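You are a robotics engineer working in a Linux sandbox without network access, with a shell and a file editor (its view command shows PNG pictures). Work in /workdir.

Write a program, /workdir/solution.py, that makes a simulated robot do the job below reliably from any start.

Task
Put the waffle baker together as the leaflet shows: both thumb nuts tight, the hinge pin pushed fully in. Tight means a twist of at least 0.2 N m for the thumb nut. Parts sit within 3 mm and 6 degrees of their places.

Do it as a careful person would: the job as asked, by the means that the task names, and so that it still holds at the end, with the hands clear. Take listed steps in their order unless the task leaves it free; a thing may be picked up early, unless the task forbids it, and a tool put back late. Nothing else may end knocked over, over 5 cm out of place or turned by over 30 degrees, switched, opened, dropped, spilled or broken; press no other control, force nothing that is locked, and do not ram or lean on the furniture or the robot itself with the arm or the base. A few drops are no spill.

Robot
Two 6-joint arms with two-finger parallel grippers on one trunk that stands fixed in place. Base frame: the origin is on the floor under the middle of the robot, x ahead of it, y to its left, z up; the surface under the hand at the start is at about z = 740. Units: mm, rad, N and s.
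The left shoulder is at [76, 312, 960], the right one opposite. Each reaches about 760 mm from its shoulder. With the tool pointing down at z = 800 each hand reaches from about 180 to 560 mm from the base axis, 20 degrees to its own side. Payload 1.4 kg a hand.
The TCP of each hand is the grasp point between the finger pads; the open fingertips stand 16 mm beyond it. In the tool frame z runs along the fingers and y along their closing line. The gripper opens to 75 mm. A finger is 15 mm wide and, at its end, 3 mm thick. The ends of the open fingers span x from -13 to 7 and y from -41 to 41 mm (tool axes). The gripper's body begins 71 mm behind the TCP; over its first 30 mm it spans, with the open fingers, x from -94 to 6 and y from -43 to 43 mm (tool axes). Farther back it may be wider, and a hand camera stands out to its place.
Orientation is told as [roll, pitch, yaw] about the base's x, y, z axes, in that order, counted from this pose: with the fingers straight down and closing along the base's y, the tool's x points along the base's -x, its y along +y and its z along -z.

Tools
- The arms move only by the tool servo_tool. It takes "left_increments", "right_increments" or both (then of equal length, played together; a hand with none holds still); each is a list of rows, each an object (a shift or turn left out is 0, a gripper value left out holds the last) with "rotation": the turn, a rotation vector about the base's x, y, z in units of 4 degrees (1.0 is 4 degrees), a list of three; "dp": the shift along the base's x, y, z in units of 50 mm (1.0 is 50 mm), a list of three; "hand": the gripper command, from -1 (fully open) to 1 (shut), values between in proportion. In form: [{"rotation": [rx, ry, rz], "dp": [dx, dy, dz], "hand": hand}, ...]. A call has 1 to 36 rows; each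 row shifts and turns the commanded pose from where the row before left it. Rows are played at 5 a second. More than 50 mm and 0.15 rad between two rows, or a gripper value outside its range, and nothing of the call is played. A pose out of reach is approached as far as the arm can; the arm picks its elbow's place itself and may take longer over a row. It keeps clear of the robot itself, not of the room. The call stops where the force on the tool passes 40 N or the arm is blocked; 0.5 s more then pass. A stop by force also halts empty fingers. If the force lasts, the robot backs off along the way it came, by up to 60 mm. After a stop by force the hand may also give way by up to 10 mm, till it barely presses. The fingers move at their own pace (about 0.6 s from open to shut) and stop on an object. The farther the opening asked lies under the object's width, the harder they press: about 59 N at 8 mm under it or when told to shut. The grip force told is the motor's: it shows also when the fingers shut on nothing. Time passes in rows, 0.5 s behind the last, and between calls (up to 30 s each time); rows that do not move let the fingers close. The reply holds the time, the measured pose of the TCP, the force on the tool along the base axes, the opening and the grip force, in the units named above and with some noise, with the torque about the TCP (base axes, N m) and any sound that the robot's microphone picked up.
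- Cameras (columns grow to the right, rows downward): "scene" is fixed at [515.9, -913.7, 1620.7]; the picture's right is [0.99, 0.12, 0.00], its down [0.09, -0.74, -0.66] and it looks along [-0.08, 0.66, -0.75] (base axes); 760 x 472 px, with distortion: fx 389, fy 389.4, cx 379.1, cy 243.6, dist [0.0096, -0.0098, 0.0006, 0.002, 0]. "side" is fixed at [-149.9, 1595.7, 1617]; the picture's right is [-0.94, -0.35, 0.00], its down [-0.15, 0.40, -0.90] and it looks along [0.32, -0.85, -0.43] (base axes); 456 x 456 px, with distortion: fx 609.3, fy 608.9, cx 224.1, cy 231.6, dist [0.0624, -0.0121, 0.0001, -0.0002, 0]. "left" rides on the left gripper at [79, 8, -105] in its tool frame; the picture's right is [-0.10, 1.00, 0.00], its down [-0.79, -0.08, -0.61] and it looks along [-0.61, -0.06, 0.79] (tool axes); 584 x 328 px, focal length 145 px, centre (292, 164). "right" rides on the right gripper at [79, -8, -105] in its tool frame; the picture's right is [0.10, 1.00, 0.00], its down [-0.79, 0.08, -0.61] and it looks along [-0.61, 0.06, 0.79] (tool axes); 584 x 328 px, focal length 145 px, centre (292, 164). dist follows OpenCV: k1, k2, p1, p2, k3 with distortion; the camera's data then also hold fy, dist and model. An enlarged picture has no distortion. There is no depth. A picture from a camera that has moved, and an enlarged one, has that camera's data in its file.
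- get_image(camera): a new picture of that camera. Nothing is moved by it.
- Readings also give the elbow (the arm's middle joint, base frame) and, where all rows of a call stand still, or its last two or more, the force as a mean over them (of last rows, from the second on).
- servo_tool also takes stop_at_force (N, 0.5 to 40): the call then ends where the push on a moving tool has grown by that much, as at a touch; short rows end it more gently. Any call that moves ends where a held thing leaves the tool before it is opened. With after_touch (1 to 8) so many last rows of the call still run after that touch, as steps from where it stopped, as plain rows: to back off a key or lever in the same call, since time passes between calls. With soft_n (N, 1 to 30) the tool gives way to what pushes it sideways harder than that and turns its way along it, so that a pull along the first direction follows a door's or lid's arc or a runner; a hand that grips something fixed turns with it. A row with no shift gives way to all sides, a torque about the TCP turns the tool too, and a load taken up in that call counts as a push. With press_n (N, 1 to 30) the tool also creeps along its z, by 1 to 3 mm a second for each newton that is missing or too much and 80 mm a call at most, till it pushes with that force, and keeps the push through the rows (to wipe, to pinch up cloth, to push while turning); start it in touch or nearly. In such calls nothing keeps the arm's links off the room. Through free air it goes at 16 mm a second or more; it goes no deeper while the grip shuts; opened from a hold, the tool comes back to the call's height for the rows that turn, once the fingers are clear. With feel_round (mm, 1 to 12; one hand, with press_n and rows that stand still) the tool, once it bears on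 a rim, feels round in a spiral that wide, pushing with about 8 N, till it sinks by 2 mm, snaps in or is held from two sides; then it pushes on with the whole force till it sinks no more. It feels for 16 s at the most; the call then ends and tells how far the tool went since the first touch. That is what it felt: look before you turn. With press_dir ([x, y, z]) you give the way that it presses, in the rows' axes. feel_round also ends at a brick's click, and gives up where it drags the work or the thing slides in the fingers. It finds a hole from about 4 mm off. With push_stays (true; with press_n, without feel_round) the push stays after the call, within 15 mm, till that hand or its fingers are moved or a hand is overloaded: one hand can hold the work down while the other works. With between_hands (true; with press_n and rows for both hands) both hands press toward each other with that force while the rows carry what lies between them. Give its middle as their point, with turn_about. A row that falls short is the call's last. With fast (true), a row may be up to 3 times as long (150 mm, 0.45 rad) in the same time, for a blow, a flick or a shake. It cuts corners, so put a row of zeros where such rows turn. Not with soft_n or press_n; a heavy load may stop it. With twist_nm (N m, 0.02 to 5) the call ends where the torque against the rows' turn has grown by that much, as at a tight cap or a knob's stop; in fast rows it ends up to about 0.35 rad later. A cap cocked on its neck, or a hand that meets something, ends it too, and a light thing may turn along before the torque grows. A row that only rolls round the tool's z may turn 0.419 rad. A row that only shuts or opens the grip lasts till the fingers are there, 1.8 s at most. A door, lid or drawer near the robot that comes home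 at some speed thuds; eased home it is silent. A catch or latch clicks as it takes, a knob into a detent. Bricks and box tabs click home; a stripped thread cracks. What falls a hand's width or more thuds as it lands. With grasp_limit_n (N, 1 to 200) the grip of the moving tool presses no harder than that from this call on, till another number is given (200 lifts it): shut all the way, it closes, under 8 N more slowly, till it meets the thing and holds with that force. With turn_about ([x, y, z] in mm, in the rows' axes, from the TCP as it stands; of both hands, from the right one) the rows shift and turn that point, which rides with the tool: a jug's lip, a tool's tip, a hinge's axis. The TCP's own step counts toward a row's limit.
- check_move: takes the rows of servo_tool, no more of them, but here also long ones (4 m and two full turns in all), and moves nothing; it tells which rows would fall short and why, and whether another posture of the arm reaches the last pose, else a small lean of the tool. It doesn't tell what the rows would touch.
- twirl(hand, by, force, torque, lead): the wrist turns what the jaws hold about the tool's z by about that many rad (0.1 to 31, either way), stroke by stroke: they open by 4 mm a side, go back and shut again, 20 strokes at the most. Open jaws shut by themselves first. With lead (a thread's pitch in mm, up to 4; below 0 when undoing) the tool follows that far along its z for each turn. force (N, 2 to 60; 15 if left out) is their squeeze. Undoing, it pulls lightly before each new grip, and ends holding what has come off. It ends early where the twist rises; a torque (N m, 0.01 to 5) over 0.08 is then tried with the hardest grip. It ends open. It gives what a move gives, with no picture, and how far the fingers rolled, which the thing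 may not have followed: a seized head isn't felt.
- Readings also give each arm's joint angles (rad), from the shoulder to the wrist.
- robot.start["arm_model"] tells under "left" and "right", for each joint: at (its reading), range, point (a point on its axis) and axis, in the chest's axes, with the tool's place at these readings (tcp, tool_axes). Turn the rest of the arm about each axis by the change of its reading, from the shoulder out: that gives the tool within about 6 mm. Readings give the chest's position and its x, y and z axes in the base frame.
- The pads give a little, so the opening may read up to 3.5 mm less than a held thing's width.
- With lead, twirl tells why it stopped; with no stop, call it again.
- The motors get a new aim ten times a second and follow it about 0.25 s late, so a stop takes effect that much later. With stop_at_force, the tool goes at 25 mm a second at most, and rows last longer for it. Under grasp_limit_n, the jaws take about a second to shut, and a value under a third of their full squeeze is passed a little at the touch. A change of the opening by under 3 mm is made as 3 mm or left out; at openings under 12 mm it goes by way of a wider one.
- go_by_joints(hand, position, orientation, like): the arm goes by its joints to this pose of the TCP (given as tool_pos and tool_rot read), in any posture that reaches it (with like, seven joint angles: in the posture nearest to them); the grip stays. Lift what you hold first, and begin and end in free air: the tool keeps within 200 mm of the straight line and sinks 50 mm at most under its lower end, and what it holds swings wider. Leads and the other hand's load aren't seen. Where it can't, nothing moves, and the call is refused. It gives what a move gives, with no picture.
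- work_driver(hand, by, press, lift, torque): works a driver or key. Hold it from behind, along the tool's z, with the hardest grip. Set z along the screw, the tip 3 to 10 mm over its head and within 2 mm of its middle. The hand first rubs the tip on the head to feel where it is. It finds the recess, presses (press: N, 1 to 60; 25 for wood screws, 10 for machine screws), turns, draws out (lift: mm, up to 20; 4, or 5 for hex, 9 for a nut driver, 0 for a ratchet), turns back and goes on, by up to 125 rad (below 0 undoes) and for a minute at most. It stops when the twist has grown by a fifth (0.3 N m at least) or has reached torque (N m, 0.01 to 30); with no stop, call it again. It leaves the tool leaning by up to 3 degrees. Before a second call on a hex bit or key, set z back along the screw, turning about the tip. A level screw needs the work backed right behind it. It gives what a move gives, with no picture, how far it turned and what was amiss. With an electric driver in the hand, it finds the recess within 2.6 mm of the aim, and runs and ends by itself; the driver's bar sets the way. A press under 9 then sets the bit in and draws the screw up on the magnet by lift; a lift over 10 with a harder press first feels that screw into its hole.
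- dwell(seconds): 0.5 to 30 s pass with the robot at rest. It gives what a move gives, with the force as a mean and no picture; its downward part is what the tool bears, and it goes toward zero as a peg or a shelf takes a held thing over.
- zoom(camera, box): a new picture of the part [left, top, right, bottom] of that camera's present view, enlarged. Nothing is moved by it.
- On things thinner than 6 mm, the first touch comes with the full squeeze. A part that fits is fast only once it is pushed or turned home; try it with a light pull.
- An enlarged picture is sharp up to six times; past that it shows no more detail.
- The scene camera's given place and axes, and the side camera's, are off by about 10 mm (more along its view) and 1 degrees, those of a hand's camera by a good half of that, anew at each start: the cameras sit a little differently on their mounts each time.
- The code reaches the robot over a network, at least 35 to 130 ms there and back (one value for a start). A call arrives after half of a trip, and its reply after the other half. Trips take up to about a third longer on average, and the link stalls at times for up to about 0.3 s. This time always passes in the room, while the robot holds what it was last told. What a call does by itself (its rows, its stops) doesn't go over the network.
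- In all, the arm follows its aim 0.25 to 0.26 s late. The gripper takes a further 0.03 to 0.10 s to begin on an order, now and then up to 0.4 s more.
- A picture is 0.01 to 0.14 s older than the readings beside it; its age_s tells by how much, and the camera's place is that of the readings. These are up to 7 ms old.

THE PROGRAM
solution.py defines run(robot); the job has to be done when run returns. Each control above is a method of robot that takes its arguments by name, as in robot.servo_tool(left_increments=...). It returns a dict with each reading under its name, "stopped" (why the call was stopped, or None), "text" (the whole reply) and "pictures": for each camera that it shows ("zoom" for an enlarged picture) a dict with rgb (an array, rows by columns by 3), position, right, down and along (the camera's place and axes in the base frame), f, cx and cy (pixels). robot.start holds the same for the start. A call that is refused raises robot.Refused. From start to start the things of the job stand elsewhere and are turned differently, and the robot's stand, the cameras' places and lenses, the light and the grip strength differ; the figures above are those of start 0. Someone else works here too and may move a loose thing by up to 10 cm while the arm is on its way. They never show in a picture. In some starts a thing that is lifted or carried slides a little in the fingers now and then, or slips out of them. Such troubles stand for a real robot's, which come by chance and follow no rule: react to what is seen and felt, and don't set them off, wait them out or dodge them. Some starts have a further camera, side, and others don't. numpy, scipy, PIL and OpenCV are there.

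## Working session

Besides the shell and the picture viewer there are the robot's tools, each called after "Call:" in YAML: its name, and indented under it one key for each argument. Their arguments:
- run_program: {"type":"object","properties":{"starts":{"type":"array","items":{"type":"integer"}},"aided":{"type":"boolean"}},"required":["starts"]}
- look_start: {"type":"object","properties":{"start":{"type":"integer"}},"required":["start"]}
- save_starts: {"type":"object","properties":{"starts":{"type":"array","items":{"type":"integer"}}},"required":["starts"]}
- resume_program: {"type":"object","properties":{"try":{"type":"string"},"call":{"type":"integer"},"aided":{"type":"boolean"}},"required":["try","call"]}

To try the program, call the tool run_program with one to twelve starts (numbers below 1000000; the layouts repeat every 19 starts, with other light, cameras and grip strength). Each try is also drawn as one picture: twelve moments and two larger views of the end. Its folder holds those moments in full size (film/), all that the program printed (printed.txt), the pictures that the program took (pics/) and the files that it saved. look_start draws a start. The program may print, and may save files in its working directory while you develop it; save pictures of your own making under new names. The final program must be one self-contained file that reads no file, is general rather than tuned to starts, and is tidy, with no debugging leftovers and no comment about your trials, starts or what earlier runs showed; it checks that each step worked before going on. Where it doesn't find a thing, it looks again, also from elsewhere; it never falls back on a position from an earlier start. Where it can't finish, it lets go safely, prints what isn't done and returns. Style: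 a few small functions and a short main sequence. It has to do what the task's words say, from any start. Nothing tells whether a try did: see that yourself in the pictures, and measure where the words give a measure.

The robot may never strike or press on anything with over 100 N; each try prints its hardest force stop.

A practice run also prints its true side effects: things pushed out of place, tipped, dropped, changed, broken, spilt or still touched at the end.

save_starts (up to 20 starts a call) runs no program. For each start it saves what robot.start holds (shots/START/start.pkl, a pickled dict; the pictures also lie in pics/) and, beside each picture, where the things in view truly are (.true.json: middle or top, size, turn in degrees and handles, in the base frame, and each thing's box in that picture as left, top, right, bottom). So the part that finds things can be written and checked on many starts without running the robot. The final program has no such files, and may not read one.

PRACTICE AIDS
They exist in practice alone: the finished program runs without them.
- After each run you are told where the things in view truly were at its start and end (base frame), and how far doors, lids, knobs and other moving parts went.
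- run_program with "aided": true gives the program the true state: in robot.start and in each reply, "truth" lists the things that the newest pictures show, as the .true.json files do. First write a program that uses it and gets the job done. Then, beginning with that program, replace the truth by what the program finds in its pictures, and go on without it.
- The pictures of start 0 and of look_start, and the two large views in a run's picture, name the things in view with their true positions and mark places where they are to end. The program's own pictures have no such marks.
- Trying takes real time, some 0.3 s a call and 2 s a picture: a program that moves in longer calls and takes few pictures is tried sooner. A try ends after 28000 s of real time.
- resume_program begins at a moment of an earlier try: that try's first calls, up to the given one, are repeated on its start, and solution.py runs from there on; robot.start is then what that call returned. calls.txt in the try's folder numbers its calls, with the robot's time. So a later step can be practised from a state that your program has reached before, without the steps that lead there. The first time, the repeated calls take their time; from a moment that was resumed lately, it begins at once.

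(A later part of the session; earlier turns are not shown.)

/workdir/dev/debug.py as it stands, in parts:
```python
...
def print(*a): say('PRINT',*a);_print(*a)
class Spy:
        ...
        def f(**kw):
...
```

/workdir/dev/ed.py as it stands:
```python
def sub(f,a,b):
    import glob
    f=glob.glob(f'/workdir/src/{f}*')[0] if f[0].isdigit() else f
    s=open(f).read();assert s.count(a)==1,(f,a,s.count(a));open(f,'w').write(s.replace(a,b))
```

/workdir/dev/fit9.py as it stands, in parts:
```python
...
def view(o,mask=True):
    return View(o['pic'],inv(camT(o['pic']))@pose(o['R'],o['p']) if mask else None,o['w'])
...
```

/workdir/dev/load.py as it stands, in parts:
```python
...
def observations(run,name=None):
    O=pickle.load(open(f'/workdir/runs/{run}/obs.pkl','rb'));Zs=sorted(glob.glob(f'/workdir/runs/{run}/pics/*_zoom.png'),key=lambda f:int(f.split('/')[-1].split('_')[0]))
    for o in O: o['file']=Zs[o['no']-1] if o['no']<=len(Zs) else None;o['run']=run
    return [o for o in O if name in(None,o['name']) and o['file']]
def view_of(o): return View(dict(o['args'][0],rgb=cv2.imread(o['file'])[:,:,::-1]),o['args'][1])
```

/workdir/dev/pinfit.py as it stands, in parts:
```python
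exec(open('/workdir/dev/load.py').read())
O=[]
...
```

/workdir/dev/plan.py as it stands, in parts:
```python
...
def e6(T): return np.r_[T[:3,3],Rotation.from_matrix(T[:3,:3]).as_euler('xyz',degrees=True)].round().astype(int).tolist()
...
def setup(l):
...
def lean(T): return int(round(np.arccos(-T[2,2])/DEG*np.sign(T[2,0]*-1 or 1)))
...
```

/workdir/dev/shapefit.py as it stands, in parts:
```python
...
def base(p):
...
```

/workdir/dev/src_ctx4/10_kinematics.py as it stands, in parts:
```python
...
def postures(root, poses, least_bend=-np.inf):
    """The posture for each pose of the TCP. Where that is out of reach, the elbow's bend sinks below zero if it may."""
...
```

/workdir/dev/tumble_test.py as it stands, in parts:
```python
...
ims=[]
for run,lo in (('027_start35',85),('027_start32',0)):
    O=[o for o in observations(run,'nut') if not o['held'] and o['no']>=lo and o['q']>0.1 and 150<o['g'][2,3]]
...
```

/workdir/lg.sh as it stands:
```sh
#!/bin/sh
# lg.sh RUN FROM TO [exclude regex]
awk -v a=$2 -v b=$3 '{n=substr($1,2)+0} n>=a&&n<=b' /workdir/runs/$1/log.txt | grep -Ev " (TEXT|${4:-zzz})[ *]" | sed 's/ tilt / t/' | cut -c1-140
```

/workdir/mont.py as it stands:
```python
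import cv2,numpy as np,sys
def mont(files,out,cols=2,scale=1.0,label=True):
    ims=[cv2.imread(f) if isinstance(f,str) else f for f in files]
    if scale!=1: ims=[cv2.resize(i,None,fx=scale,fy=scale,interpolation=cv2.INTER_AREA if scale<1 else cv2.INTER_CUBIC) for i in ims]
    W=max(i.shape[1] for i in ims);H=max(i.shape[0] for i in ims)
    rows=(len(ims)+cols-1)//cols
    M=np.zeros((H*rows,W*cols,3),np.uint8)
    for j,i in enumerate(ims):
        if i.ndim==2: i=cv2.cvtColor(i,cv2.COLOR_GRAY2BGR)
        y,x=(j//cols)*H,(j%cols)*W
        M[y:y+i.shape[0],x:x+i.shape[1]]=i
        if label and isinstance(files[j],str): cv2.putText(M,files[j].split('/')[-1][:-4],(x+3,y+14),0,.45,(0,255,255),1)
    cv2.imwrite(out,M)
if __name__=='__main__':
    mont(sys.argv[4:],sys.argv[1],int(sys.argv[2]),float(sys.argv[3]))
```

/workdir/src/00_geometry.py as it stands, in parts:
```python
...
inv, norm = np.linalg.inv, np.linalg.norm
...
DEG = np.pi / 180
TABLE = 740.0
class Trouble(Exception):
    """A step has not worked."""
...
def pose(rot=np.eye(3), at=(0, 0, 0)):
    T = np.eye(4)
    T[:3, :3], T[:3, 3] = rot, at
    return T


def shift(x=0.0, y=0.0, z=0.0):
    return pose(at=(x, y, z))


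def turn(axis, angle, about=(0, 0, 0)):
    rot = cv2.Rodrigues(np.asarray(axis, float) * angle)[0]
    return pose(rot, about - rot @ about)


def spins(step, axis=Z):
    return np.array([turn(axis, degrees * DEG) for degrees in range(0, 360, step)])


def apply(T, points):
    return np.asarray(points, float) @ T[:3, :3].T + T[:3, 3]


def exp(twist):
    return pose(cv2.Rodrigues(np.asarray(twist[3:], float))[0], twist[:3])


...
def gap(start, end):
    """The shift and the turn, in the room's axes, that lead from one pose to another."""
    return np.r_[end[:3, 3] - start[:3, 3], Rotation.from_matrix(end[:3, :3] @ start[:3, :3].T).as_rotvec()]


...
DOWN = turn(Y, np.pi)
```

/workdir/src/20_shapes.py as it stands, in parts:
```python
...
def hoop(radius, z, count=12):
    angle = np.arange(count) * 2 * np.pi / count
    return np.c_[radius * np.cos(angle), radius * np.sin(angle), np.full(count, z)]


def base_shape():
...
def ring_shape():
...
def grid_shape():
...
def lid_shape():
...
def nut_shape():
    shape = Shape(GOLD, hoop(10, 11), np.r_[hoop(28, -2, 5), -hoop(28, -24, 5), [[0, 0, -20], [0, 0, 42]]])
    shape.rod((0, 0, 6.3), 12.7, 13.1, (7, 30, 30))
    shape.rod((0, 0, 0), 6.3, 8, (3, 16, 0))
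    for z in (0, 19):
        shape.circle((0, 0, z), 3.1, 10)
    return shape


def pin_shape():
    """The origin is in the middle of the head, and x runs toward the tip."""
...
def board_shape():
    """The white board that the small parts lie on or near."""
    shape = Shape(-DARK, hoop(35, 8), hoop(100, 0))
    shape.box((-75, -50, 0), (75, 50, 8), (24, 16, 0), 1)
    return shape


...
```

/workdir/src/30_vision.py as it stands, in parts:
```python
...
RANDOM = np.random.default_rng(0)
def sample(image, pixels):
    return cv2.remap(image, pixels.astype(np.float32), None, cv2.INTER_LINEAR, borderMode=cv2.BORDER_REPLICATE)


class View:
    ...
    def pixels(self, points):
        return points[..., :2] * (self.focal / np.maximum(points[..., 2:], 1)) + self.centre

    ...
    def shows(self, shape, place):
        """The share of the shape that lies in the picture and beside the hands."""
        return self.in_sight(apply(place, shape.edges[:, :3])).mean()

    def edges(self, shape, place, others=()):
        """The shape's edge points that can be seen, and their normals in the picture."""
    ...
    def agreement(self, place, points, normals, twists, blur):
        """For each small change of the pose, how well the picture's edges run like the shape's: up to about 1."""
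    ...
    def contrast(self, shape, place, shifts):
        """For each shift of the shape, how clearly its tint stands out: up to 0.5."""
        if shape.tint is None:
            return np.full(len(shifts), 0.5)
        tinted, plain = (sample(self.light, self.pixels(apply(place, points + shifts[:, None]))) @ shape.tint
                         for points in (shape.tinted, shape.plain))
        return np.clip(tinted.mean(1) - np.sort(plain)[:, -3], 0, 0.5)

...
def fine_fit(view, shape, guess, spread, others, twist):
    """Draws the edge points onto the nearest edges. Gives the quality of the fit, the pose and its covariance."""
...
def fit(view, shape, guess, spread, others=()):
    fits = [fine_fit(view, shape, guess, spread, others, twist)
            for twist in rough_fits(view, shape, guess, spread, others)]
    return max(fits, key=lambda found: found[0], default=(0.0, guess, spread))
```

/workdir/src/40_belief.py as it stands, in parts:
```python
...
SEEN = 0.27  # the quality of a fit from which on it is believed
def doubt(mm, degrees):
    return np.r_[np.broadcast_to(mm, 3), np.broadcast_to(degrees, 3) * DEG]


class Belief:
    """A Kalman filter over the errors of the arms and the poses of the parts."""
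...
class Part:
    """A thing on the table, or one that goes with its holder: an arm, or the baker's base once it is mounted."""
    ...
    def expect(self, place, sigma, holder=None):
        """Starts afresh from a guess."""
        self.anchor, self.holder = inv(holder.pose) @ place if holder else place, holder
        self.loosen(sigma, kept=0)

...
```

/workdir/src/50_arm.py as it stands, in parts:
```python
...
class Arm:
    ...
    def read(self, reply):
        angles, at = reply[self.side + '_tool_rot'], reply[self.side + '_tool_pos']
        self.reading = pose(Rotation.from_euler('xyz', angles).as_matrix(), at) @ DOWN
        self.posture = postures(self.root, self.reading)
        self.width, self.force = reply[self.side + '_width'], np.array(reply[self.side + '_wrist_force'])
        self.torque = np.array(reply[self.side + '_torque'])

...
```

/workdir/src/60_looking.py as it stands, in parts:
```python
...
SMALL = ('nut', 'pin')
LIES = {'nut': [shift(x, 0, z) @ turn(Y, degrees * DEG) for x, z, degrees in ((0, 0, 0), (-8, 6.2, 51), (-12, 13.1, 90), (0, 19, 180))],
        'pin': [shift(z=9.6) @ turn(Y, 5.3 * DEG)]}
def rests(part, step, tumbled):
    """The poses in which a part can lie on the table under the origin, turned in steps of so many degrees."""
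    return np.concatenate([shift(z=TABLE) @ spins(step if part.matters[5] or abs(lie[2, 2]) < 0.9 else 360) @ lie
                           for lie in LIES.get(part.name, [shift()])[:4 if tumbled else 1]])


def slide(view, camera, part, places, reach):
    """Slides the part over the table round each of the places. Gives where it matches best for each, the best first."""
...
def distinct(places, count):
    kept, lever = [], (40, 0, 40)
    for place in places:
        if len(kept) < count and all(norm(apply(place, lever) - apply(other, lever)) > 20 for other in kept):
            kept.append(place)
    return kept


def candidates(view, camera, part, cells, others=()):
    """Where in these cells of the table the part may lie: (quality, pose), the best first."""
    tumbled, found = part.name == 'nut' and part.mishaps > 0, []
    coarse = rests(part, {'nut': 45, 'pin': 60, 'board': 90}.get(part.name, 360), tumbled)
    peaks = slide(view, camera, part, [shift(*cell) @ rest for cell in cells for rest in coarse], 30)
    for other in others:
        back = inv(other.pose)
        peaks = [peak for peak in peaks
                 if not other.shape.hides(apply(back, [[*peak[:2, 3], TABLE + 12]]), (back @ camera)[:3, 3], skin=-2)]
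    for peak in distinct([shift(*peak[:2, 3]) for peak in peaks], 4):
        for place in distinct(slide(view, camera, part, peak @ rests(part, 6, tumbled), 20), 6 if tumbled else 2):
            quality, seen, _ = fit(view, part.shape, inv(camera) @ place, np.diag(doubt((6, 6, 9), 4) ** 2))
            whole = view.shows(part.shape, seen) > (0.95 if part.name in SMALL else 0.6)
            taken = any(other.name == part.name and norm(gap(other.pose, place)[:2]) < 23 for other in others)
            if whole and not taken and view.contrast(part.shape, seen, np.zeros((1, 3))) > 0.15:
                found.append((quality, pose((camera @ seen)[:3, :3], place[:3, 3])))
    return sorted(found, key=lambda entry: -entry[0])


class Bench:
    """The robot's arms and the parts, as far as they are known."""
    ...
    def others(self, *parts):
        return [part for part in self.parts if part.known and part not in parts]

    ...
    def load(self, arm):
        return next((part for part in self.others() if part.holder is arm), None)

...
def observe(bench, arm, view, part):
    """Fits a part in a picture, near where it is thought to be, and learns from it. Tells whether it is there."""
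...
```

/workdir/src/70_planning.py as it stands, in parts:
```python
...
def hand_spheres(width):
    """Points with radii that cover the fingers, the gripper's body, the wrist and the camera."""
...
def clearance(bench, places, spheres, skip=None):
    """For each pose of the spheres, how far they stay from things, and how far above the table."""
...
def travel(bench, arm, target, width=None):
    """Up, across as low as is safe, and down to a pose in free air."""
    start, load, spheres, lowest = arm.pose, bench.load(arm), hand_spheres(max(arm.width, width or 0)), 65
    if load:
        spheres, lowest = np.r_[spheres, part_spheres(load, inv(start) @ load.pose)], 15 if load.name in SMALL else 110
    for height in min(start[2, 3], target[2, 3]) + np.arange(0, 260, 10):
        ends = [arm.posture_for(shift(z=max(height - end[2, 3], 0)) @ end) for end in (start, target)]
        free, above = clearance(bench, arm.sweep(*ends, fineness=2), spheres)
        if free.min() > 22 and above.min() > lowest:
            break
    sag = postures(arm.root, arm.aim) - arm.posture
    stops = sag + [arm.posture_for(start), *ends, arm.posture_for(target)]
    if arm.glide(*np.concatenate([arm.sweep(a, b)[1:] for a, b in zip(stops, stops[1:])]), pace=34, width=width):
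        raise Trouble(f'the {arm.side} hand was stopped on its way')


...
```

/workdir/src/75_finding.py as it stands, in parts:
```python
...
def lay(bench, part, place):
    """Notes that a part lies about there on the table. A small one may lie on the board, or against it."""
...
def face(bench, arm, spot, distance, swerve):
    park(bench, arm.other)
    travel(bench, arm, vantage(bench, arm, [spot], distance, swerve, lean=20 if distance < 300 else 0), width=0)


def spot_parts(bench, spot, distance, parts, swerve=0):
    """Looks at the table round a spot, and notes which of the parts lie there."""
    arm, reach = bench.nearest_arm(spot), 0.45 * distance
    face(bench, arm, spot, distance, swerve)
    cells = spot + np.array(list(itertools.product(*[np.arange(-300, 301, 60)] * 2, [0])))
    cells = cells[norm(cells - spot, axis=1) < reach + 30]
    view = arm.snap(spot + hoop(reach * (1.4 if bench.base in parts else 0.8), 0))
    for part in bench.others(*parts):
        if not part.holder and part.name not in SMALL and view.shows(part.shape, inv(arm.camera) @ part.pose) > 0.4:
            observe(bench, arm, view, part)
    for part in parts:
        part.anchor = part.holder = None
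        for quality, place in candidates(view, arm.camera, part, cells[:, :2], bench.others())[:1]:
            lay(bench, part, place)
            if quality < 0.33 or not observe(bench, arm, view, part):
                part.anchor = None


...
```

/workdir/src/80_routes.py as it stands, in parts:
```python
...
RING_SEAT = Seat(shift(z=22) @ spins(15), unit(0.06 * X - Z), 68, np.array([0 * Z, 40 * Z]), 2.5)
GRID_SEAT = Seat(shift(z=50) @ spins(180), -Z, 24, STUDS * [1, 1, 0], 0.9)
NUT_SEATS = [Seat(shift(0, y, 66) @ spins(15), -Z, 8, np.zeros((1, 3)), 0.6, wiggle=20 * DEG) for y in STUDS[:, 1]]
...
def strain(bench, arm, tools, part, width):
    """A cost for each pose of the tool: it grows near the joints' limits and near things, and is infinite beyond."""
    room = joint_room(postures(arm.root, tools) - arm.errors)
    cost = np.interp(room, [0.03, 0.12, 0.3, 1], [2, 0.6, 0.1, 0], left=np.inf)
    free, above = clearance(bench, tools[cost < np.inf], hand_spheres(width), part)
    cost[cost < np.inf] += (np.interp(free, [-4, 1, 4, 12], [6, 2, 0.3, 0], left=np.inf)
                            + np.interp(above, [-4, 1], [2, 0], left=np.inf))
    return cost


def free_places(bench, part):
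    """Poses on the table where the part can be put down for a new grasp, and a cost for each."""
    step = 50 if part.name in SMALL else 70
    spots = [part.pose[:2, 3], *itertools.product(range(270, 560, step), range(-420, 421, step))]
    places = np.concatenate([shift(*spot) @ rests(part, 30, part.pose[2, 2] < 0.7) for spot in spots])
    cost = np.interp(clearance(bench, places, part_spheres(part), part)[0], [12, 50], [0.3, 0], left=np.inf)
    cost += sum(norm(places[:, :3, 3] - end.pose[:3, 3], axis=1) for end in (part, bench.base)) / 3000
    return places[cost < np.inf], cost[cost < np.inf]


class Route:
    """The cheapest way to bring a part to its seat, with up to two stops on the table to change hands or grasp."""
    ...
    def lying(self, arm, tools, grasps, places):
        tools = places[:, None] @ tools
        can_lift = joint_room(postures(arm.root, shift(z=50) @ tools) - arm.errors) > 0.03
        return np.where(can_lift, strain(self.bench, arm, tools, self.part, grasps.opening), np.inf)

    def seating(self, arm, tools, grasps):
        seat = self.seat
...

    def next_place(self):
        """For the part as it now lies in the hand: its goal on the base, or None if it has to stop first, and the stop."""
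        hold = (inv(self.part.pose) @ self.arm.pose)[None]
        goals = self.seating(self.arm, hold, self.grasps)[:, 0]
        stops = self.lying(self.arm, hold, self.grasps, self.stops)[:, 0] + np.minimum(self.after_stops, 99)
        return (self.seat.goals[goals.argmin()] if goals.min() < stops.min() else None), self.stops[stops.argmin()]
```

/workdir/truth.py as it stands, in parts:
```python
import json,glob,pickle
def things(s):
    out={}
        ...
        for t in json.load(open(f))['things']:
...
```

```bash
cd /workdir; for s in 25 27 35; do tail -c 300 runs/028_start$s/printed.txt; tail -2 runs/028_start$s/log.txt | cut -c1-150; done; echo ---31; grep -E "pin|STOP|FOUND" runs/028_start31/log.txt | head -8 | cut -c1-150; echo ---25; ./lg.sh 028_start25 52 62 'base|ring|grid|lid|board' | tail -6; echo ---24;  ./lg.sh 028_start24 290 301 'base|ring|grid|lid|board' | tail -5; echo ---28; ./lg.sh 028_start28 60 80 'base|ring|grid|lid|board'; ./lg.sh 028_start28 196 260 'base|ring|grid|lid|board' | grep -v "n0 "
```

```text
Mishap: the left hand was stopped on its way.
c101 TEXT stops so far: 1, the hardest at 87 N ['stopped', 'text', 'clock', 'stops so far', 'truth', 'pictures']
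c102 o36 l nut q0.40 n86 inn [0.8 -0.1 0.9 0.4 -0.4 0] at [38.1 540.9 12.5 -118.4 90 -91] err [-6.9 9.9 0.1] tilt 90
c62 o23 l nut q0.34 n86 inn [0.3 0.4 0.1 -1 -0.5 0.1] at [-211.5 273.9 12.8 -125.4 90 0.6] err [11.6 5.7 0.1] tilt 90
c62 LIES [362.5 360.6 753.1 -0.5 90 120.5]
Mishap: the nut is out of reach.
Mishap: the nut is out of reach.
Mishap: the nut is out of reach.
Mishap: the nut is out of reach.
c86 o33 l nut q0.51 n93 inn [2.6 -0.8 -2.6 -0.3 -0.5 0] at [-193.2 243 18.9 180 0 -179.8] err [-0.5 0.3 0.5] tilt 180
c88 o34 l nut q0.50 n92 inn [1.5 0.1 -1 -0.1 -0.2 0] at [-191.7 240.8 18.9 180 0 -179.8] err [0.9 -1.9 0.5] tilt 180
---31
c38 o17 l pin q0.46 n104 inn [2 -6.1 -4.5 0 16.3 -4.5] at [30.6 558.7 7.7 -1.2 21.6 105.6] err [13.4 9.4 -11] tilt 25
c42 o19 l pin q0.27 n100 inn [1.3 -0.1 1.5 0 0 0.1] at [38.4 121.3 9.7 -0.1 5.3 -178.9] err [-29.8 -454.6 -1] tilt 25
c44 o20 l pin q0.50 n103 inn [1.9 -3.9 -3.4 0 15.9 -6.5] at [18.5 563.7 8.4 -1.6 21.1 106.3] err [12.3 11.5 -10.4] tilt 25
c48 o22 l pin q0.35 n122 inn [-3.5 0.7 0.4 0 -0.1 0.3] at [-160.2 104.6 9.7 0 5.3 -80.7] err [-199.5 -483.7 -1] tilt 25
c50 o23 l pin q0.00 n66 inn [0 0 0 0 0 0] at [-151.1 30.1 9.6 0 5.4 -82.9] err [-198 -558.8 -1] tilt 25
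c69 o32 r pin q0.31 n68 inn [11.5 2 -0.6 0 0.2 -3.4] at [33.1 -118.5 9.5 -0.3 5.3 -2.3] err [-2 -697.3 -1] tilt 25
c86 o40 l pin q0.28 n105 inn [0.6 2.5 -2.5 0 6.2 0] at [25.6 558 8.3 0 11.5 -36.8] err [43.3 -37.5 -5.5] tilt 25
c106 o50 l pin q0.34 n68 inn [0.4 2 0.6 0.1 -0.2 0.9] at [-152.8 22.4 9.3 0.2 5.3 -82] err [-201.6 -564.4 -1] tilt 25
---25
c52 o24 l nut q0.53 n74 inn [-2.9 0.5 0.3 -0.2 0 0] at [17.6 363.2 -0.2 0 0 3.5] err [-6.7 5.9 0.5] t0
c56 o25 l nut q0.52 n76 inn [-1.2 -0.5 1.1 -0.1 -0.3 -0.1] at [17.2 363.1 -0.2 0 0 3.5] err [-7 5.9 0.5] t0
c58 DOWN [0.5 -0.8 -1.1 -0.1 -0.1 0.1] [0.4 -0.2 1.6]
c59 GRIP 24.40 [0.3 -0.3 -0.1 -0.1 -0.1 0] [-3.6 1 2.6]
c61 STOP stopped in row 24 (left hand): the force on the tool passed its limit at 87 N (the readings are from after the stop); the commanded
c61 T the left hand was stopped on its way
---24
c293 o114 r nut q0.57 n75 inn [-2 0.5 1.4 -0.1 0.5 0.2] at [-233.2 239.8 -0.5 0 -0.2 6.9] err [-3.4 -0.3 0.6] t0
c297 DOWN [-2.2 -0.5 -1.8 -0.1 -0.3 -0.2] [-0.2 -0.7 1.8]
c298 GRIP 24.60 [-2.2 -0.8 -1.9 0.1 -0.2 -0.1] [0.7 0.8 2.8]
c300 STOP stopped in row 21 (right hand): the force on the tool passed its limit at 65 N (the readings are from after the stop); the command
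c300 T the right hand was stopped on its way
---28
c60 DROP [518.8 380.7 785.7 88.7 75.1 -151.6]
c70 o27 l nut q0.37 n86 inn [2.5 -2.7 0.2 -0.2 0.4 0] at [-143.9 518.9 12.2 112.5 89.8 -114.3] err [-8.5 -6.8 0.1] t90
c72 o28 l nut q0.27 n84 inn [5.4 1.4 -0.5 4.4 -0.3 0] at [-163 519.2 5.3 -0.1 51.1 40.9] err [-15.7 -6.7 -0.8] t90
c74 o29 l nut q0.35 n84 inn [2.1 -4.7 -0.9 -0.4 0.3 0] at [-145.4 519.5 12.2 110.2 89.9 -116.5] err [-9.9 -5.9 0.1] t90
c76 o30 l nut q0.31 n70 inn [1.3 2 -11.2 0.8 0.6 0] at [-156.2 525.1 -1 -0.1 0.1 15] err [-14.3 -6 -3.6] t90
c76 LIES [506.7 399 739.9 0 0 0]
c76 ROUTE nut left [-3.6 -3.6 21.8 0 -40 45]
c78 o31 l nut q0.12 n78 inn [-5 1.8 2 -0.2 0 0.2] at [-156.2 525.1 -1 -0.1 0.1 15] err [-14.3 -6 -3.6] t90
c78 PRINT Mishap: the nut is not where it was.
c196 o89 l nut q0.52 n79 inn [-1 -0.5 1 -0.2 -0.2 0] at [1 99.6 65.4 0.3 0 -10.5] err [-10.6 -1.2 0] t0
c197 o90 r nut q0.50 n84 inn [-2.7 -1.9 1.1 -0.2 -0.2 0] at [-0.1 99.9 66 0.2 -0.1 -10.5] err [-11.6 -0.6 0.5] t0
c197 SITS nut -0.02 0.16
c200 o91 r nut q0.07 n71 inn [-0.5 -0.7 -0.4 -0.1 0.1 0] at [-291.2 124.2 -0.7 -0.1 -0.1 14.6] err [-75.2 -28.5 0.5] t0
c200 T the nut is not where it was
c208 o93 l nut q0.59 n74 inn [2.4 -0.7 -1.9 0.4 0.1 0] at [-238.7 164.1 -0.7 -0.1 -0.1 14.8] err [-11.5 -3.4 0.5] t0
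c210 o94 l nut q0.23 n93 inn [14 4.9 2.1 0.2 0.1 0] at [-236.3 164.7 18.3 -179.9 0.1 -165.2] err [-9 -3.4 0.5] t0
c212 o95 l nut q0.59 n71 inn [2.7 -1.5 -5.3 0 0 0] at [-239 164.4 -0.7 -0.1 -0.1 14.8] err [-11.9 -3 0.5] t0
c214 o96 l nut q0.35 n70 inn [-2.3 0.4 -2.2 -0.1 0.1 0] at [-225.2 161.6 5.6 -0.1 51.1 174.9] err [-6.3 -6.7 3.2] t0
c214 LIES [336.7 65.8 746.2 -0.1 51 160]
c214 ROUTE nut right [-4.7 0 22.1 0 -35 0]
c217 o97 r nut q0.12 n82 inn [-0.3 -5.6 4 -0.1 0 -0.4] at [-225.2 161.6 5.6 -0.1 51.1 174.9] err [-6.3 -6.7 3.2] t0
c217 PRINT Mishap: the nut is not where it was.
c225 o99 l nut q0.56 n71 inn [2 -3.4 -6.1 0 0.3 0] at [-239.7 164.7 -0.6 -0.1 -0.1 14.8] err [-12.3 -2.7 0.5] t0
c227 o100 l nut q0.28 n69 inn [3.1 0.5 5.2 3.5 0.1 0] at [-231.4 163.1 5.6 3.4 51.2 -177.1] err [-11.8 -4.2 3.2] t0
c227 ROUTE nut right [-4.5 1.2 22.1 0 -35 -15]
c230 o101 r nut q0.13 n79 inn [-1.6 -2.4 1.3 -0.4 0.4 -0.2] at [-231.4 163.1 5.6 3.4 51.2 -177.1] err [-11.8 -4.2 3.2] t0
c230 PRINT Mishap: the nut is not where it was.
c238 o103 l nut q0.56 n71 inn [3.5 -2.3 -8.5 0.1 0.1 0] at [-238.9 164.5 -0.7 -0.1 -0.1 14.8] err [-12.4 -2.6 0.4] t0
c240 o104 l nut q0.32 n70 inn [1.1 -1.9 -5.4 -6.7 -0.1 -0.1] at [-224.1 163.8 5.6 -6.3 51.1 176.8] err [-5.6 -5.8 3.1] t0
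c240 ROUTE nut right [-4.9 0 22.4 0 -30 0]
c243 o105 r nut q0.14 n78 inn [3.2 -5.4 1.5 0.2 0.2 -0.3] at [-224.1 163.8 5.6 -6.3 51.1 176.8] err [-5.6 -5.8 3.1] t0
c243 PRINT Mishap: the nut is not where it was.
c251 o107 l nut q0.61 n71 inn [3.9 -3.5 -7.8 0.3 0.1 0] at [-239.1 164.5 -0.7 -0.1 -0.1 14.8] err [-12.6 -2.6 0.4] t0
c253 o108 l nut q0.19 n92 inn [18.7 5.9 -5.6 -0.2 0.1 0] at [-236.1 162.8 18.4 -179.9 0.1 -165.2] err [-10.1 -5.1 0.5] t0
c255 o109 l nut q0.61 n71 inn [3.2 -2.8 -4.7 -0.1 -0.1 0] at [-239.1 164.1 -0.7 -0.1 -0.1 14.8] err [-12.7 -3 0.5] t0
c257 o110 l nut q0.59 n70 inn [0.7 -0.8 0.8 0.1 -0.2 0] at [-240.1 163 -0.6 -0.1 -0.1 14.8] err [-13.9 -3.8 0.5] t0
c257 ROUTE nut right [-3.2 -3.2 22.4 0 -20 45]
c260 o111 r nut q0.65 n74 inn [4.9 4.1 1.8 0.3 -0.2 -0.1] at [-238.2 164.1 -0.6 -0.1 -0.1 14.7] err [-12.4 -3 0.5] t0
```

View /workdir/runs/028_start31/film.png

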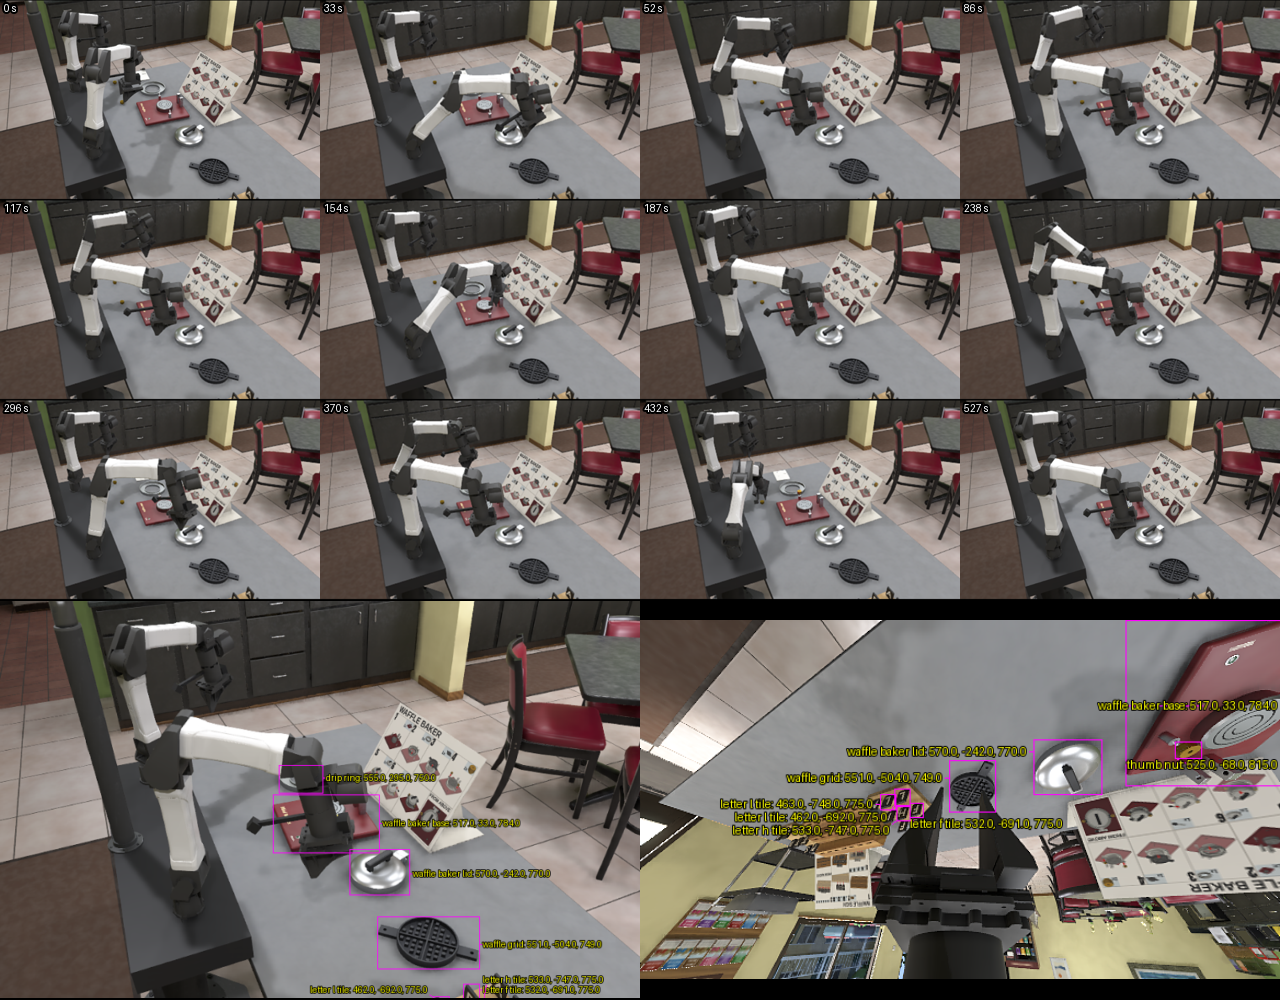

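```bash
cd /workdir && cat > dev/repro.py <<'EOF'
__name__='x'
exec(open('/workdir/dev/plan.py').read())
def state(run,call):
    l=int(run.split('start')[1])%19;b=setup(l);S=pickle.load(open(f'/workdir/runs/{run}/states.pkl','rb'));st=S[max(k for k in S if k<=call)]
    b.belief.mean[:]=st['mean'];b.belief.cov[:]=st['cov']
    for p,(a,h) in zip(b.parts,st['parts']): p.anchor=a;p.holder=h and getattr(b,h)
    for a,v in zip(b.arms,st['arms']): a.aim,a.mount=v;a.posture=postures(a.root,a.aim);a.reading=a.aim
    return b
EOF
cat > /tmp/r.py <<'EOF'
exec(open('/workdir/dev/repro.py').read())
for run,c in (('028_start24',299),('028_start31',145)):
    b=state(run,c);nut=[n for n in b.nuts if n.held][0];arm=nut.holder
    P,_=free_places(b,nut);P=P[(P[:,0,3]>340)&(P[:,1,3]>b.base.pose[1,3]+100)]
    for ang in (55,90,120):
        want=shift(z=45)@P[:,None]@spins(30)@turn(Y,ang*DEG);hold=inv(nut.pose)@arm.pose;spin=turn(Z,-np.arctan2(-hold[0,1],hold[1,1]))
        T=np.concatenate([(want@f@spin@hold).reshape(-1,4,4) for f in spins(180)]);s=strain(b,arm,T,nut,42)
        print(run,ang,'feasible',(s<np.inf).sum(),'first',e6(T[0]@DOWN))
    print(' stopped at',e6(getattr(state(run,c+1),arm.side).aim@DOWN))
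ims=[]
for run,nos in (('028_start28',(27,29,30,31)),('028_start27',(23,)),('028_start25',(36,))):
    for n in nos:
        im=cv2.imread(f'/workdir/runs/{run}/o{n:03d}.jpg');m=(im[:,:,1].astype(int)-im[:,:,0]>90)&(im[:,:,2]<120)|(im[:,:,2].astype(int)-im[:,:,1]>150)
        k=cv2.GaussianBlur(m.astype(np.float32),(0,0),18);y,x=np.unravel_index(k.argmax(),k.shape);r=90 if n==31 else 45
        ims.append(cv2.resize(np.pad(im,((r,r),(r,r),(0,0)))[y:y+2*r,x:x+2*r],(200,200)))
cv2.imwrite('/workdir/v/a.png',np.hstack(ims))
EOF
python3 /tmp/r.py; free -m | head -2
```

```text
028_start24 55 feasible 15 first [389, 29, 802, 0, 35, 0]
028_start24 90 feasible 0 first [395, 29, 788, 0, 70, 0]
028_start24 120 feasible 0 first [393, 29, 775, 180, 80, 180]
 stopped at [343, 21, 760, 26, 31, 17]
028_start31 55 feasible 75 first [358, 486, 803, 0, 35, 0]
028_start31 90 feasible 0 first [365, 486, 790, 0, 70, 0]
028_start31 120 feasible 0 first [365, 486, 778, 180, 80, 180]
 stopped at [388, 507, 763, 20, 31, 14]
               total        used        free      shared  buff/cache   available
Mem:            3984         376        3492          13         337        3608
```

View /workdir/v/a.png

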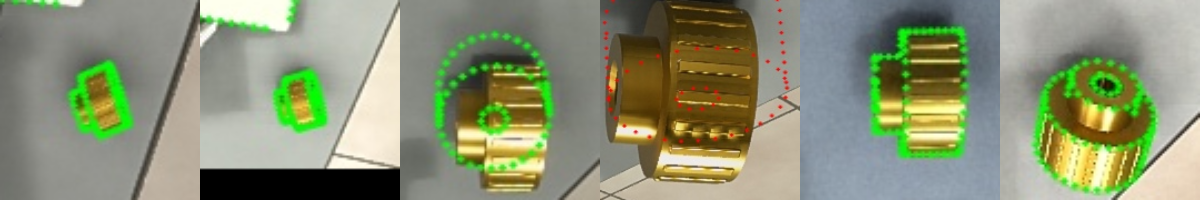

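```bash
cd /workdir && python3 - <<'EOF'
exec(open('/workdir/dev/ed.py').read())
sub('20',"np.r_[hoop(28, -2, 5), -hoop(28, -24, 5), [[0, 0, -20], [0, 0, 42]]]","np.r_[hoop(34, 17, 5), -hoop(34, 17, 5), [38 * Z, -38 * Z]] + 11 * Z")
sub('75',", lean=20 if distance < 300 else 0)",")")
sub('60',"""    for peak in distinct([shift(*peak[:2, 3]) for peak in peaks], 4):
        for place in distinct(slide(view, camera, part, peak @ rests(part, 6, tumbled), 20), 6 if tumbled else 2):
            quality, seen, _ = fit(view, part.shape, inv(camera) @ place, np.diag(doubt((6, 6, 9), 4) ** 2))
            whole = view.shows(part.shape, seen) > (0.95 if part.name in SMALL else 0.6)
            taken = any(other.name == part.name and norm(gap(other.pose, place)[:2]) < 23 for other in others)
            if whole and not taken and view.contrast(part.shape, seen, np.zeros((1, 3))) > 0.15:
                found.append((quality, pose((camera @ seen)[:3, :3], place[:3, 3])))
""","""    places = [part.pose] if part.known else []
    for peak in distinct([shift(*peak[:2, 3]) for peak in peaks], 4):
        places += distinct(slide(view, camera, part, peak @ rests(part, 6, tumbled), 20), 8 if tumbled else 2)
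    for place in places:
        quality, seen, _ = fit(view, part.shape, inv(camera) @ place, np.diag(doubt((6, 6, 9), 4) ** 2))
        whole = view.shows(part.shape, seen) > (0.95 if part.name in SMALL else 0.6)
        taken = any(other.name == part.name and norm(gap(other.pose, place)[:2]) < 23 for other in others)
        if whole and not taken and view.contrast(part.shape, seen, np.zeros((1, 3))) > 0.15:
            found.append((quality, pose((camera @ seen)[:3, :3], place[:3, 3])))
""")
sub('75',"""        part.anchor = part.holder = None
        for quality, place in candidates(view, arm.camera, part, cells[:, :2], bench.others())[:1]:
            lay(bench, part, place)
            if quality < 0.33 or not observe(bench, arm, view, part):
                part.anchor = None
""","""        quality, place = candidate(view, arm.camera, part, cells[:, :2], bench.others(part))
        lay(bench, part, place)
        if quality < (SEEN if part.name == 'nut' else 0.33) or not observe(bench, arm, view, part):
            part.anchor = None
""")
sub('60',"""def candidates(view, camera, part, cells, others=()):
    \"\"\"Where in these cells of the table the part may lie: (quality, pose), the best first.\"\"\"
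    tumbled, found = part.name == 'nut' and part.mishaps > 0, []""","""def candidate(view, camera, part, cells, others):
    \"\"\"The best match for the part in these cells of the table: its quality and the pose.\"\"\"
    tumbled, found = part.name == 'nut' and part.mishaps > 0, [(0, shift())]""")
sub('60',"    return sorted(found, key=lambda entry: -entry[0])\n\n\nclass Bench","    return max(found, key=lambda entry: entry[0])\n\n\nclass Bench")
sub('80',"""    free, above = clearance(bench, tools[cost < np.inf], hand_spheres(width), part)
""","""    batches = np.array_split(tools[cost < np.inf], np.sum(cost < np.inf) // 3000 + 1)
    free, above = np.hstack([clearance(bench, batch, hand_spheres(width), part) for batch in batches])
""")
sub('80',"    return places[cost < np.inf], cost[cost < np.inf]\n","""    best = np.argsort(cost)[:min(np.sum(cost < np.inf), 800)]
    return places[best], cost[best]
""")
sub('80',"""        return (self.seat.goals[goals.argmin()] if goals.min() < stops.min() else None), self.stops[stops.argmin()]
""","""        goal = self.seat.goals[goals.argmin()] if goals.min() < stops.min() else None
        if stops.min() < np.inf:
            return goal, self.stops[stops.argmin()]
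        upright = shift(z=30) @ turn(Y, -15 * DEG) @ DOWN
        spots = np.array([shift(*stop[:2, 3], TABLE) for stop in self.stops])
        return goal, spots[self.lying(self.arm, upright[None], self.grasps, spots).argmin()] @ upright @ inv(hold[0])
""")
sub('80',"""\"\"\"For the part as it now lies in the hand: its goal on the base, or None if it has to stop first, and the stop.\"\"\"""","""\"\"\"For the part as it now lies in the hand: its goal on the base, or None if it has to stop first, and the stop.

        A part that the hand cannot set down properly is let go just over the table.
        \"\"\"""")
sub('70',"""    if load:
        spheres, lowest""","""    if np.min(clearance(bench, target[None], spheres, load)) < 0:
        raise Trouble(f'there is no room for the {arm.side} hand')
    if load:
        spheres, lowest""")
EOF
cat > /tmp/r.py <<'EOF'
exec(open('/workdir/dev/repro.py').read())
import resource
for run,nos in (('028_start28',(27,30,31,96,97,100,104)),('028_start27',(23,)),('028_start25',(36,)),('028_start35',(33,34))):
    s=''
    for o in observations(run,'nut') if glob.glob(f'/workdir/runs/{run}/obs.pkl') else []:
        if o['no'] in nos and o['q']>0.05:
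            v=view_of(o);p=Part(Belief(),'nut',nut_shape());p.mishaps=1;c=(o['cam']@o['g'])[:2,3]
            q,T=candidate(v,o['cam'],p,c+np.array(list(itertools.product((-60,0,60),repeat=2))),[]);s+=f" o{o['no']}:{q:.2f}@{np.arccos(T[2,2])/DEG:.0f}"
    print(run,s)
b=setup(8);nut=b.nuts[0]
for p,seat in zip([b.ring,b.grid],[RING_SEAT,GRID_SEAT]): p.expect(b.base.pose@seat.goals[0],doubt(1,1),b.base)
for k,yaw in [(3,0),(2,0),(2,90),(2,180),(1,0),(1,180)]:
    nut.expect(shift(420,330,TABLE)@turn(Z,yaw*DEG)@LIES['nut'][k],doubt(1,1));s='';t0=time.time()
    for _ in range(4):
        try: r=Route(b,nut,NUT_SEATS[0])
        except Trouble: s+='FAIL';break
        a=r.arm;a.posture=postures(a.root,nut.pose@r.grasp);c=r.lying(a,r.grasp[None],r.grasps,nut.pose[None])[0,0]
        goal,stop=r.next_place();s+=f"{a.side[0].upper()}{e6(a.pose@DOWN)[3:]}({c:.1f})"
        if goal is None: s+=f'>{e6(stop)}({r.lying(a,r.grasp[None],r.grasps,stop[None])[0,0]:.1f})> ';nut.expect(stop,doubt(1,1))
        else: s+=f'seat{lean(r.grasp)}({r.seating(a,r.grasp[None],r.grasps).min():.1f})';break
    print(k,yaw,s,f'{time.time()-t0:.0f}s',resource.getrusage(0).ru_maxrss//1000,'MB',flush=True)
EOF
timeout 560 python3 /tmp/r.py
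```

```text
028_start28  o27:0.37@91 o30:0.34@5 o31:0.37@90 o96:0.39@63 o97:0.52@0 o100:0.40@63 o104:0.38@62
028_start27 
028_start25 
028_start35 
3 0 FAIL 14s 296 MB
2 0 L[0, 20, 0](0.2)seat70(0.3) 14s 296 MB
2 90 L[0, 20, 90](0.0)seat70(0.3) 14s 296 MB
2 180 L[0, -10, 0](0.0)>[420, 338, 746, 0, 51, -90](0.0)> L[13, 29, -74](0.0)seat20(0.1) 28s 296 MB
1 0 L[0, 16, 0](0.1)seat35(0.0) 14s 296 MB
1 180 L[0, 19, 0](0.1)>[420, 272, 746, 0, 51, 90](0.0)> L[-13, 29, 74](0.0)seat20(0.1) 27s 296 MB
```

```bash
cd /workdir && cat > /tmp/r.py <<'EOF'
exec(open('/workdir/dev/repro.py').read())
np.set_printoptions(precision=2)
O=[o for o in observations('028_start28','nut') if o['q']>.05];byno={o['no']:o for o in O};ims=[]
for no,ref in ((30,29),(96,95),(100,99),(104,103)):
    o=byno[no];v=view_of(o);sh=nut_shape();W=byno[ref]['cam']@byno[ref]['T']
    q,T,_=fit(v,sh,inv(o['cam'])@W,np.diag(doubt((6,6,9),4)**2))
    t,p=(sample(v.light,v.pixels(apply(T,P))[None])[0]@sh.tint for P in (sh.tinted,sh.plain))
    print(no,round(q,2),v.shows(sh,T),v.contrast(sh,T,np.zeros((1,3))),t.mean(),np.sort(p)[-4:],(inv(W)@o['cam']@T)[:3,3])
    pt=Part(Belief(),'nut',sh);pl=slide(v,o['cam'],pt,shift(*W[:2,3])@rests(pt,6,True),20)
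    print('   ',[round(np.arccos(x[2,2])/DEG) for x in distinct(pl,14)])
EOF
python3 /tmp/r.py
```

```text
30 0.32 1.0 [0.5] 0.7315394 [0.05 0.11 0.11 0.11] [-3.83  1.26  4.28]
    [51, 51, 51, 51, 51, 0, 90, 90, 51, 51, 90, 180, 90, 90]
96 0.58 1.0 [0.5] 0.7305813 [0.06 0.06 0.06 0.07] [-5.04  1.71  5.36]
    [0, 51, 180, 51, 51, 90, 51, 51, 51, 90, 90, 51, 51, 90]
100 0.59 1.0 [0.5] 0.7238311 [0.05 0.06 0.06 0.06] [-3.65  1.48  6.32]
    [51, 180, 0, 51, 51, 51, 90, 51, 90, 51, 51, 51, 90, 51]
104 0.55 1.0 [0.5] 0.7156728 [0.05 0.06 0.06 0.06] [-4.6   2.25  9.3 ]
    [0, 51, 180, 51, 51, 90, 90, 51, 51, 51, 51, 51, 90, 90]
```

```bash
cd /workdir && cat > /tmp/r.py <<'EOF'
exec(open('/workdir/dev/repro.py').read())
np.set_printoptions(precision=1)
O=[o for o in observations('028_start28','nut') if o['q']>.05];byno={o['no']:o for o in O}
_fit=fit
def fit(v,sh,g,sp,oth=()):
    r=_fit(v,sh,g,sp,oth);W=o['cam']@g
    if W[2,2]>.9 and norm(W[:2,3]-c)<30: print('  guess',W[:3,3],'q',round(r[0],2),(o['cam']@r[1])[:3,3],'again',[round(float(_fit(v,sh,g,sp)[0]),2) for _ in range(6)],'plain',round(fine_fit(v,sh,g,sp,(),np.zeros(6))[0],2))
    return r
for no in (96,100,104):
    o=byno[no];v=view_of(o);p=Part(Belief(),'nut',nut_shape());p.mishaps=1;c=(o['cam']@o['g'])[:2,3]
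    q,T=candidate(v,o['cam'],p,c+np.array(list(itertools.product((-60,0,60),repeat=2))),[]);print(no,q)
EOF
python3 /tmp/r.py
```

```text
  guess [321.3  72.3 740. ] q 0.29 [320.7  72.3 730.7] again [0.28, 0.29, 0.59, 0.28, 0.28, 0.59] plain 0.59
  guess [319.8  70.8 740. ] q 0.28 [320.8  72.2 730.4] again [0.29, 0.28, 0.29, 0.27, 0.27, 0.29] plain 0.59
  guess [321.3  71.8 740. ] q 0.29 [320.7  72.2 730.8] again [0.29, 0.29, 0.29, 0.28, 0.28, 0.29] plain 0.59
96 0.3970637878661328
  guess [321.8  70.7 740. ] q 0.22 [313.8  73.1 730.7] again [0.24, 0.23, 0.24, 0.25, 0.21, 0.24] plain 0.59
  guess [321.8  70.2 740. ] q 0.22 [314.4  72.9 729.3] again [0.22, 0.59, 0.23, 0.25, 0.22, 0.24] plain 0.59
  guess [321.1  72.5 740. ] q 0.22 [314.3  73.  729.1] again [0.23, 0.22, 0.23, 0.24, 0.23, 0.23] plain 0.59
100 0.3994583723055271
  guess [323.9  71.8 740. ] q 0.24 [319.5  74.5 731.7] again [0.23, 0.55, 0.23, 0.24, 0.55, 0.55] plain 0.55
  guess [322.9  70.9 740. ] q 0.24 [319.3  74.9 732.4] again [0.23, 0.24, 0.55, 0.23, 0.24, 0.24] plain 0.56
  guess [323.9  71.3 740. ] q 0.55 [322.5  71.2 741.2] again [0.55, 0.23, 0.23, 0.55, 0.55, 0.24] plain 0.55
104 0.5543999506130467
```

```bash
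cd /workdir && cat > dev/bench_fit.py <<'EOF'
exec(open('/workdir/dev/load.py').read())
SH=dict(base=base_shape(),ring=ring_shape(),grid=grid_shape(),lid=lid_shape(),nut=nut_shape(),pin=pin_shape(),board=board_shape())
def rough(view, shape, guess, spread, others, cap=9, first=1500, keep=60, zero=False, fresh=0, n=1500, pts=200):
    points, normals = view.edges(shape, guess, others)
    if len(points) < 12: return []
    points, normals = (a[::len(points) // pts + 1] for a in (points, normals))
    leverage, sure = view.leverage(guess, points, normals), inv(spread)
    stiffness = leverage.T @ leverage / len(points)
    doubt = np.sqrt(np.trace(stiffness @ spread));size=norm(view.pixels(apply(guess,points)).std(0))
    best, scatter = np.zeros((1, 6)), 1.5 * spread
    for i,blur in enumerate([b for b in (8, 5, 3, 2) if b < min(0.6 * doubt,cap*size)] + [1.5, 1]):
        twists = best[RANDOM.integers(len(best), size=n if i else first)]
        twists = np.r_[best, twists + RANDOM.normal(size=twists.shape) @ np.linalg.cholesky(scatter).T]
        if fresh: twists=np.r_[twists,RANDOM.normal(size=(fresh,6))*RANDOM.random((fresh,1))@np.linalg.cholesky(spread).T]
        merit = view.agreement(guess, points, normals, twists, blur) - 0.004 * (twists @ sure * twists).sum(1)
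        best, scatter = twists[np.argsort(-merit)[:keep]], inv(sure + stiffness / (0.6 * blur) ** 2)
    d = []
    for twist in best:
        if all((twist - other) @ stiffness @ (twist - other) > 4 for other in d): d.append(twist)
    return d[:3]+[np.zeros(6)]*zero
V=eval(sys.argv[1]);rng=np.random.default_rng(1);R={}
for run in ('027_start20','027_start23','027_start26','027_start28','027_start32','027_start37','028_start28'):
    A=observations(run)
    for name in ('nut','pin','grid','ring','lid'):
        O=[o for o in A if o['name']==name and o['q']>.36 and not o['held']]
        for o in [O[i] for i in rng.permutation(len(O))[:5 if name in SMALL else 2]]:
            v=view_of(o);sig=doubt((6,6,9),4);oth=[(SH[n],w) for n,w in o['oth']]
            for _ in range(3):
                g=o['T']@exp(rng.normal(size=6)*sig*.7)
                for k,kw in enumerate(V):
                    t0=time.process_time();q=max([fine_fit(v,SH[name],g,np.diag(sig**2),(),t)[0] for t in rough(v,SH[name],g,np.diag(sig**2),(),**kw)],default=0)
                    R.setdefault(k,{}).setdefault(name,[]).append((q>o['q']-.07,time.process_time()-t0))
for k,kw in enumerate(V): print(kw,{n:f'{np.mean(r,0)[0]:.2f}/{np.mean(r,0)[1]*1000:.0f}ms' for n,r in R[k].items()})
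EOF
OMP_NUM_THREADS=1 timeout 570 python3 dev/bench_fit.py "[{},dict(zero=1),dict(zero=1,cap=.12,first=5000),dict(zero=1,cap=.08,first=8000,pts=100),dict(zero=1,cap=.12,first=8000,keep=200,n=2500,pts=100),dict(zero=1,cap=.12,first=5000,fresh=1000)]"
```

```text
{} {'nut': '0.97/27ms', 'pin': '0.95/46ms', 'grid': '1.00/61ms', 'ring': '0.90/52ms', 'lid': '0.81/55ms'}
{'zero': 1} {'nut': '0.98/27ms', 'pin': '0.93/47ms', 'grid': '1.00/65ms', 'ring': '0.95/55ms', 'lid': '0.90/58ms'}
{'zero': 1, 'cap': 0.12, 'first': 5000} {'nut': '0.97/32ms', 'pin': '0.90/59ms', 'grid': '1.00/85ms', 'ring': '0.93/71ms', 'lid': '0.83/75ms'}
{'zero': 1, 'cap': 0.08, 'first': 8000, 'pts': 100} {'nut': '0.98/36ms', 'pin': '0.94/43ms', 'grid': '1.00/68ms', 'ring': '0.90/59ms', 'lid': '0.83/62ms'}
{'zero': 1, 'cap': 0.12, 'first': 8000, 'keep': 200, 'n': 2500, 'pts': 100} {'nut': '0.99/49ms', 'pin': '0.95/58ms', 'grid': '1.00/90ms', 'ring': '0.98/74ms', 'lid': '0.86/76ms'}
{'zero': 1, 'cap': 0.12, 'first': 5000, 'fresh': 1000} {'nut': '0.99/41ms', 'pin': '0.95/78ms', 'grid': '1.00/112ms', 'ring': '1.00/94ms', 'lid': '0.83/99ms'}
```

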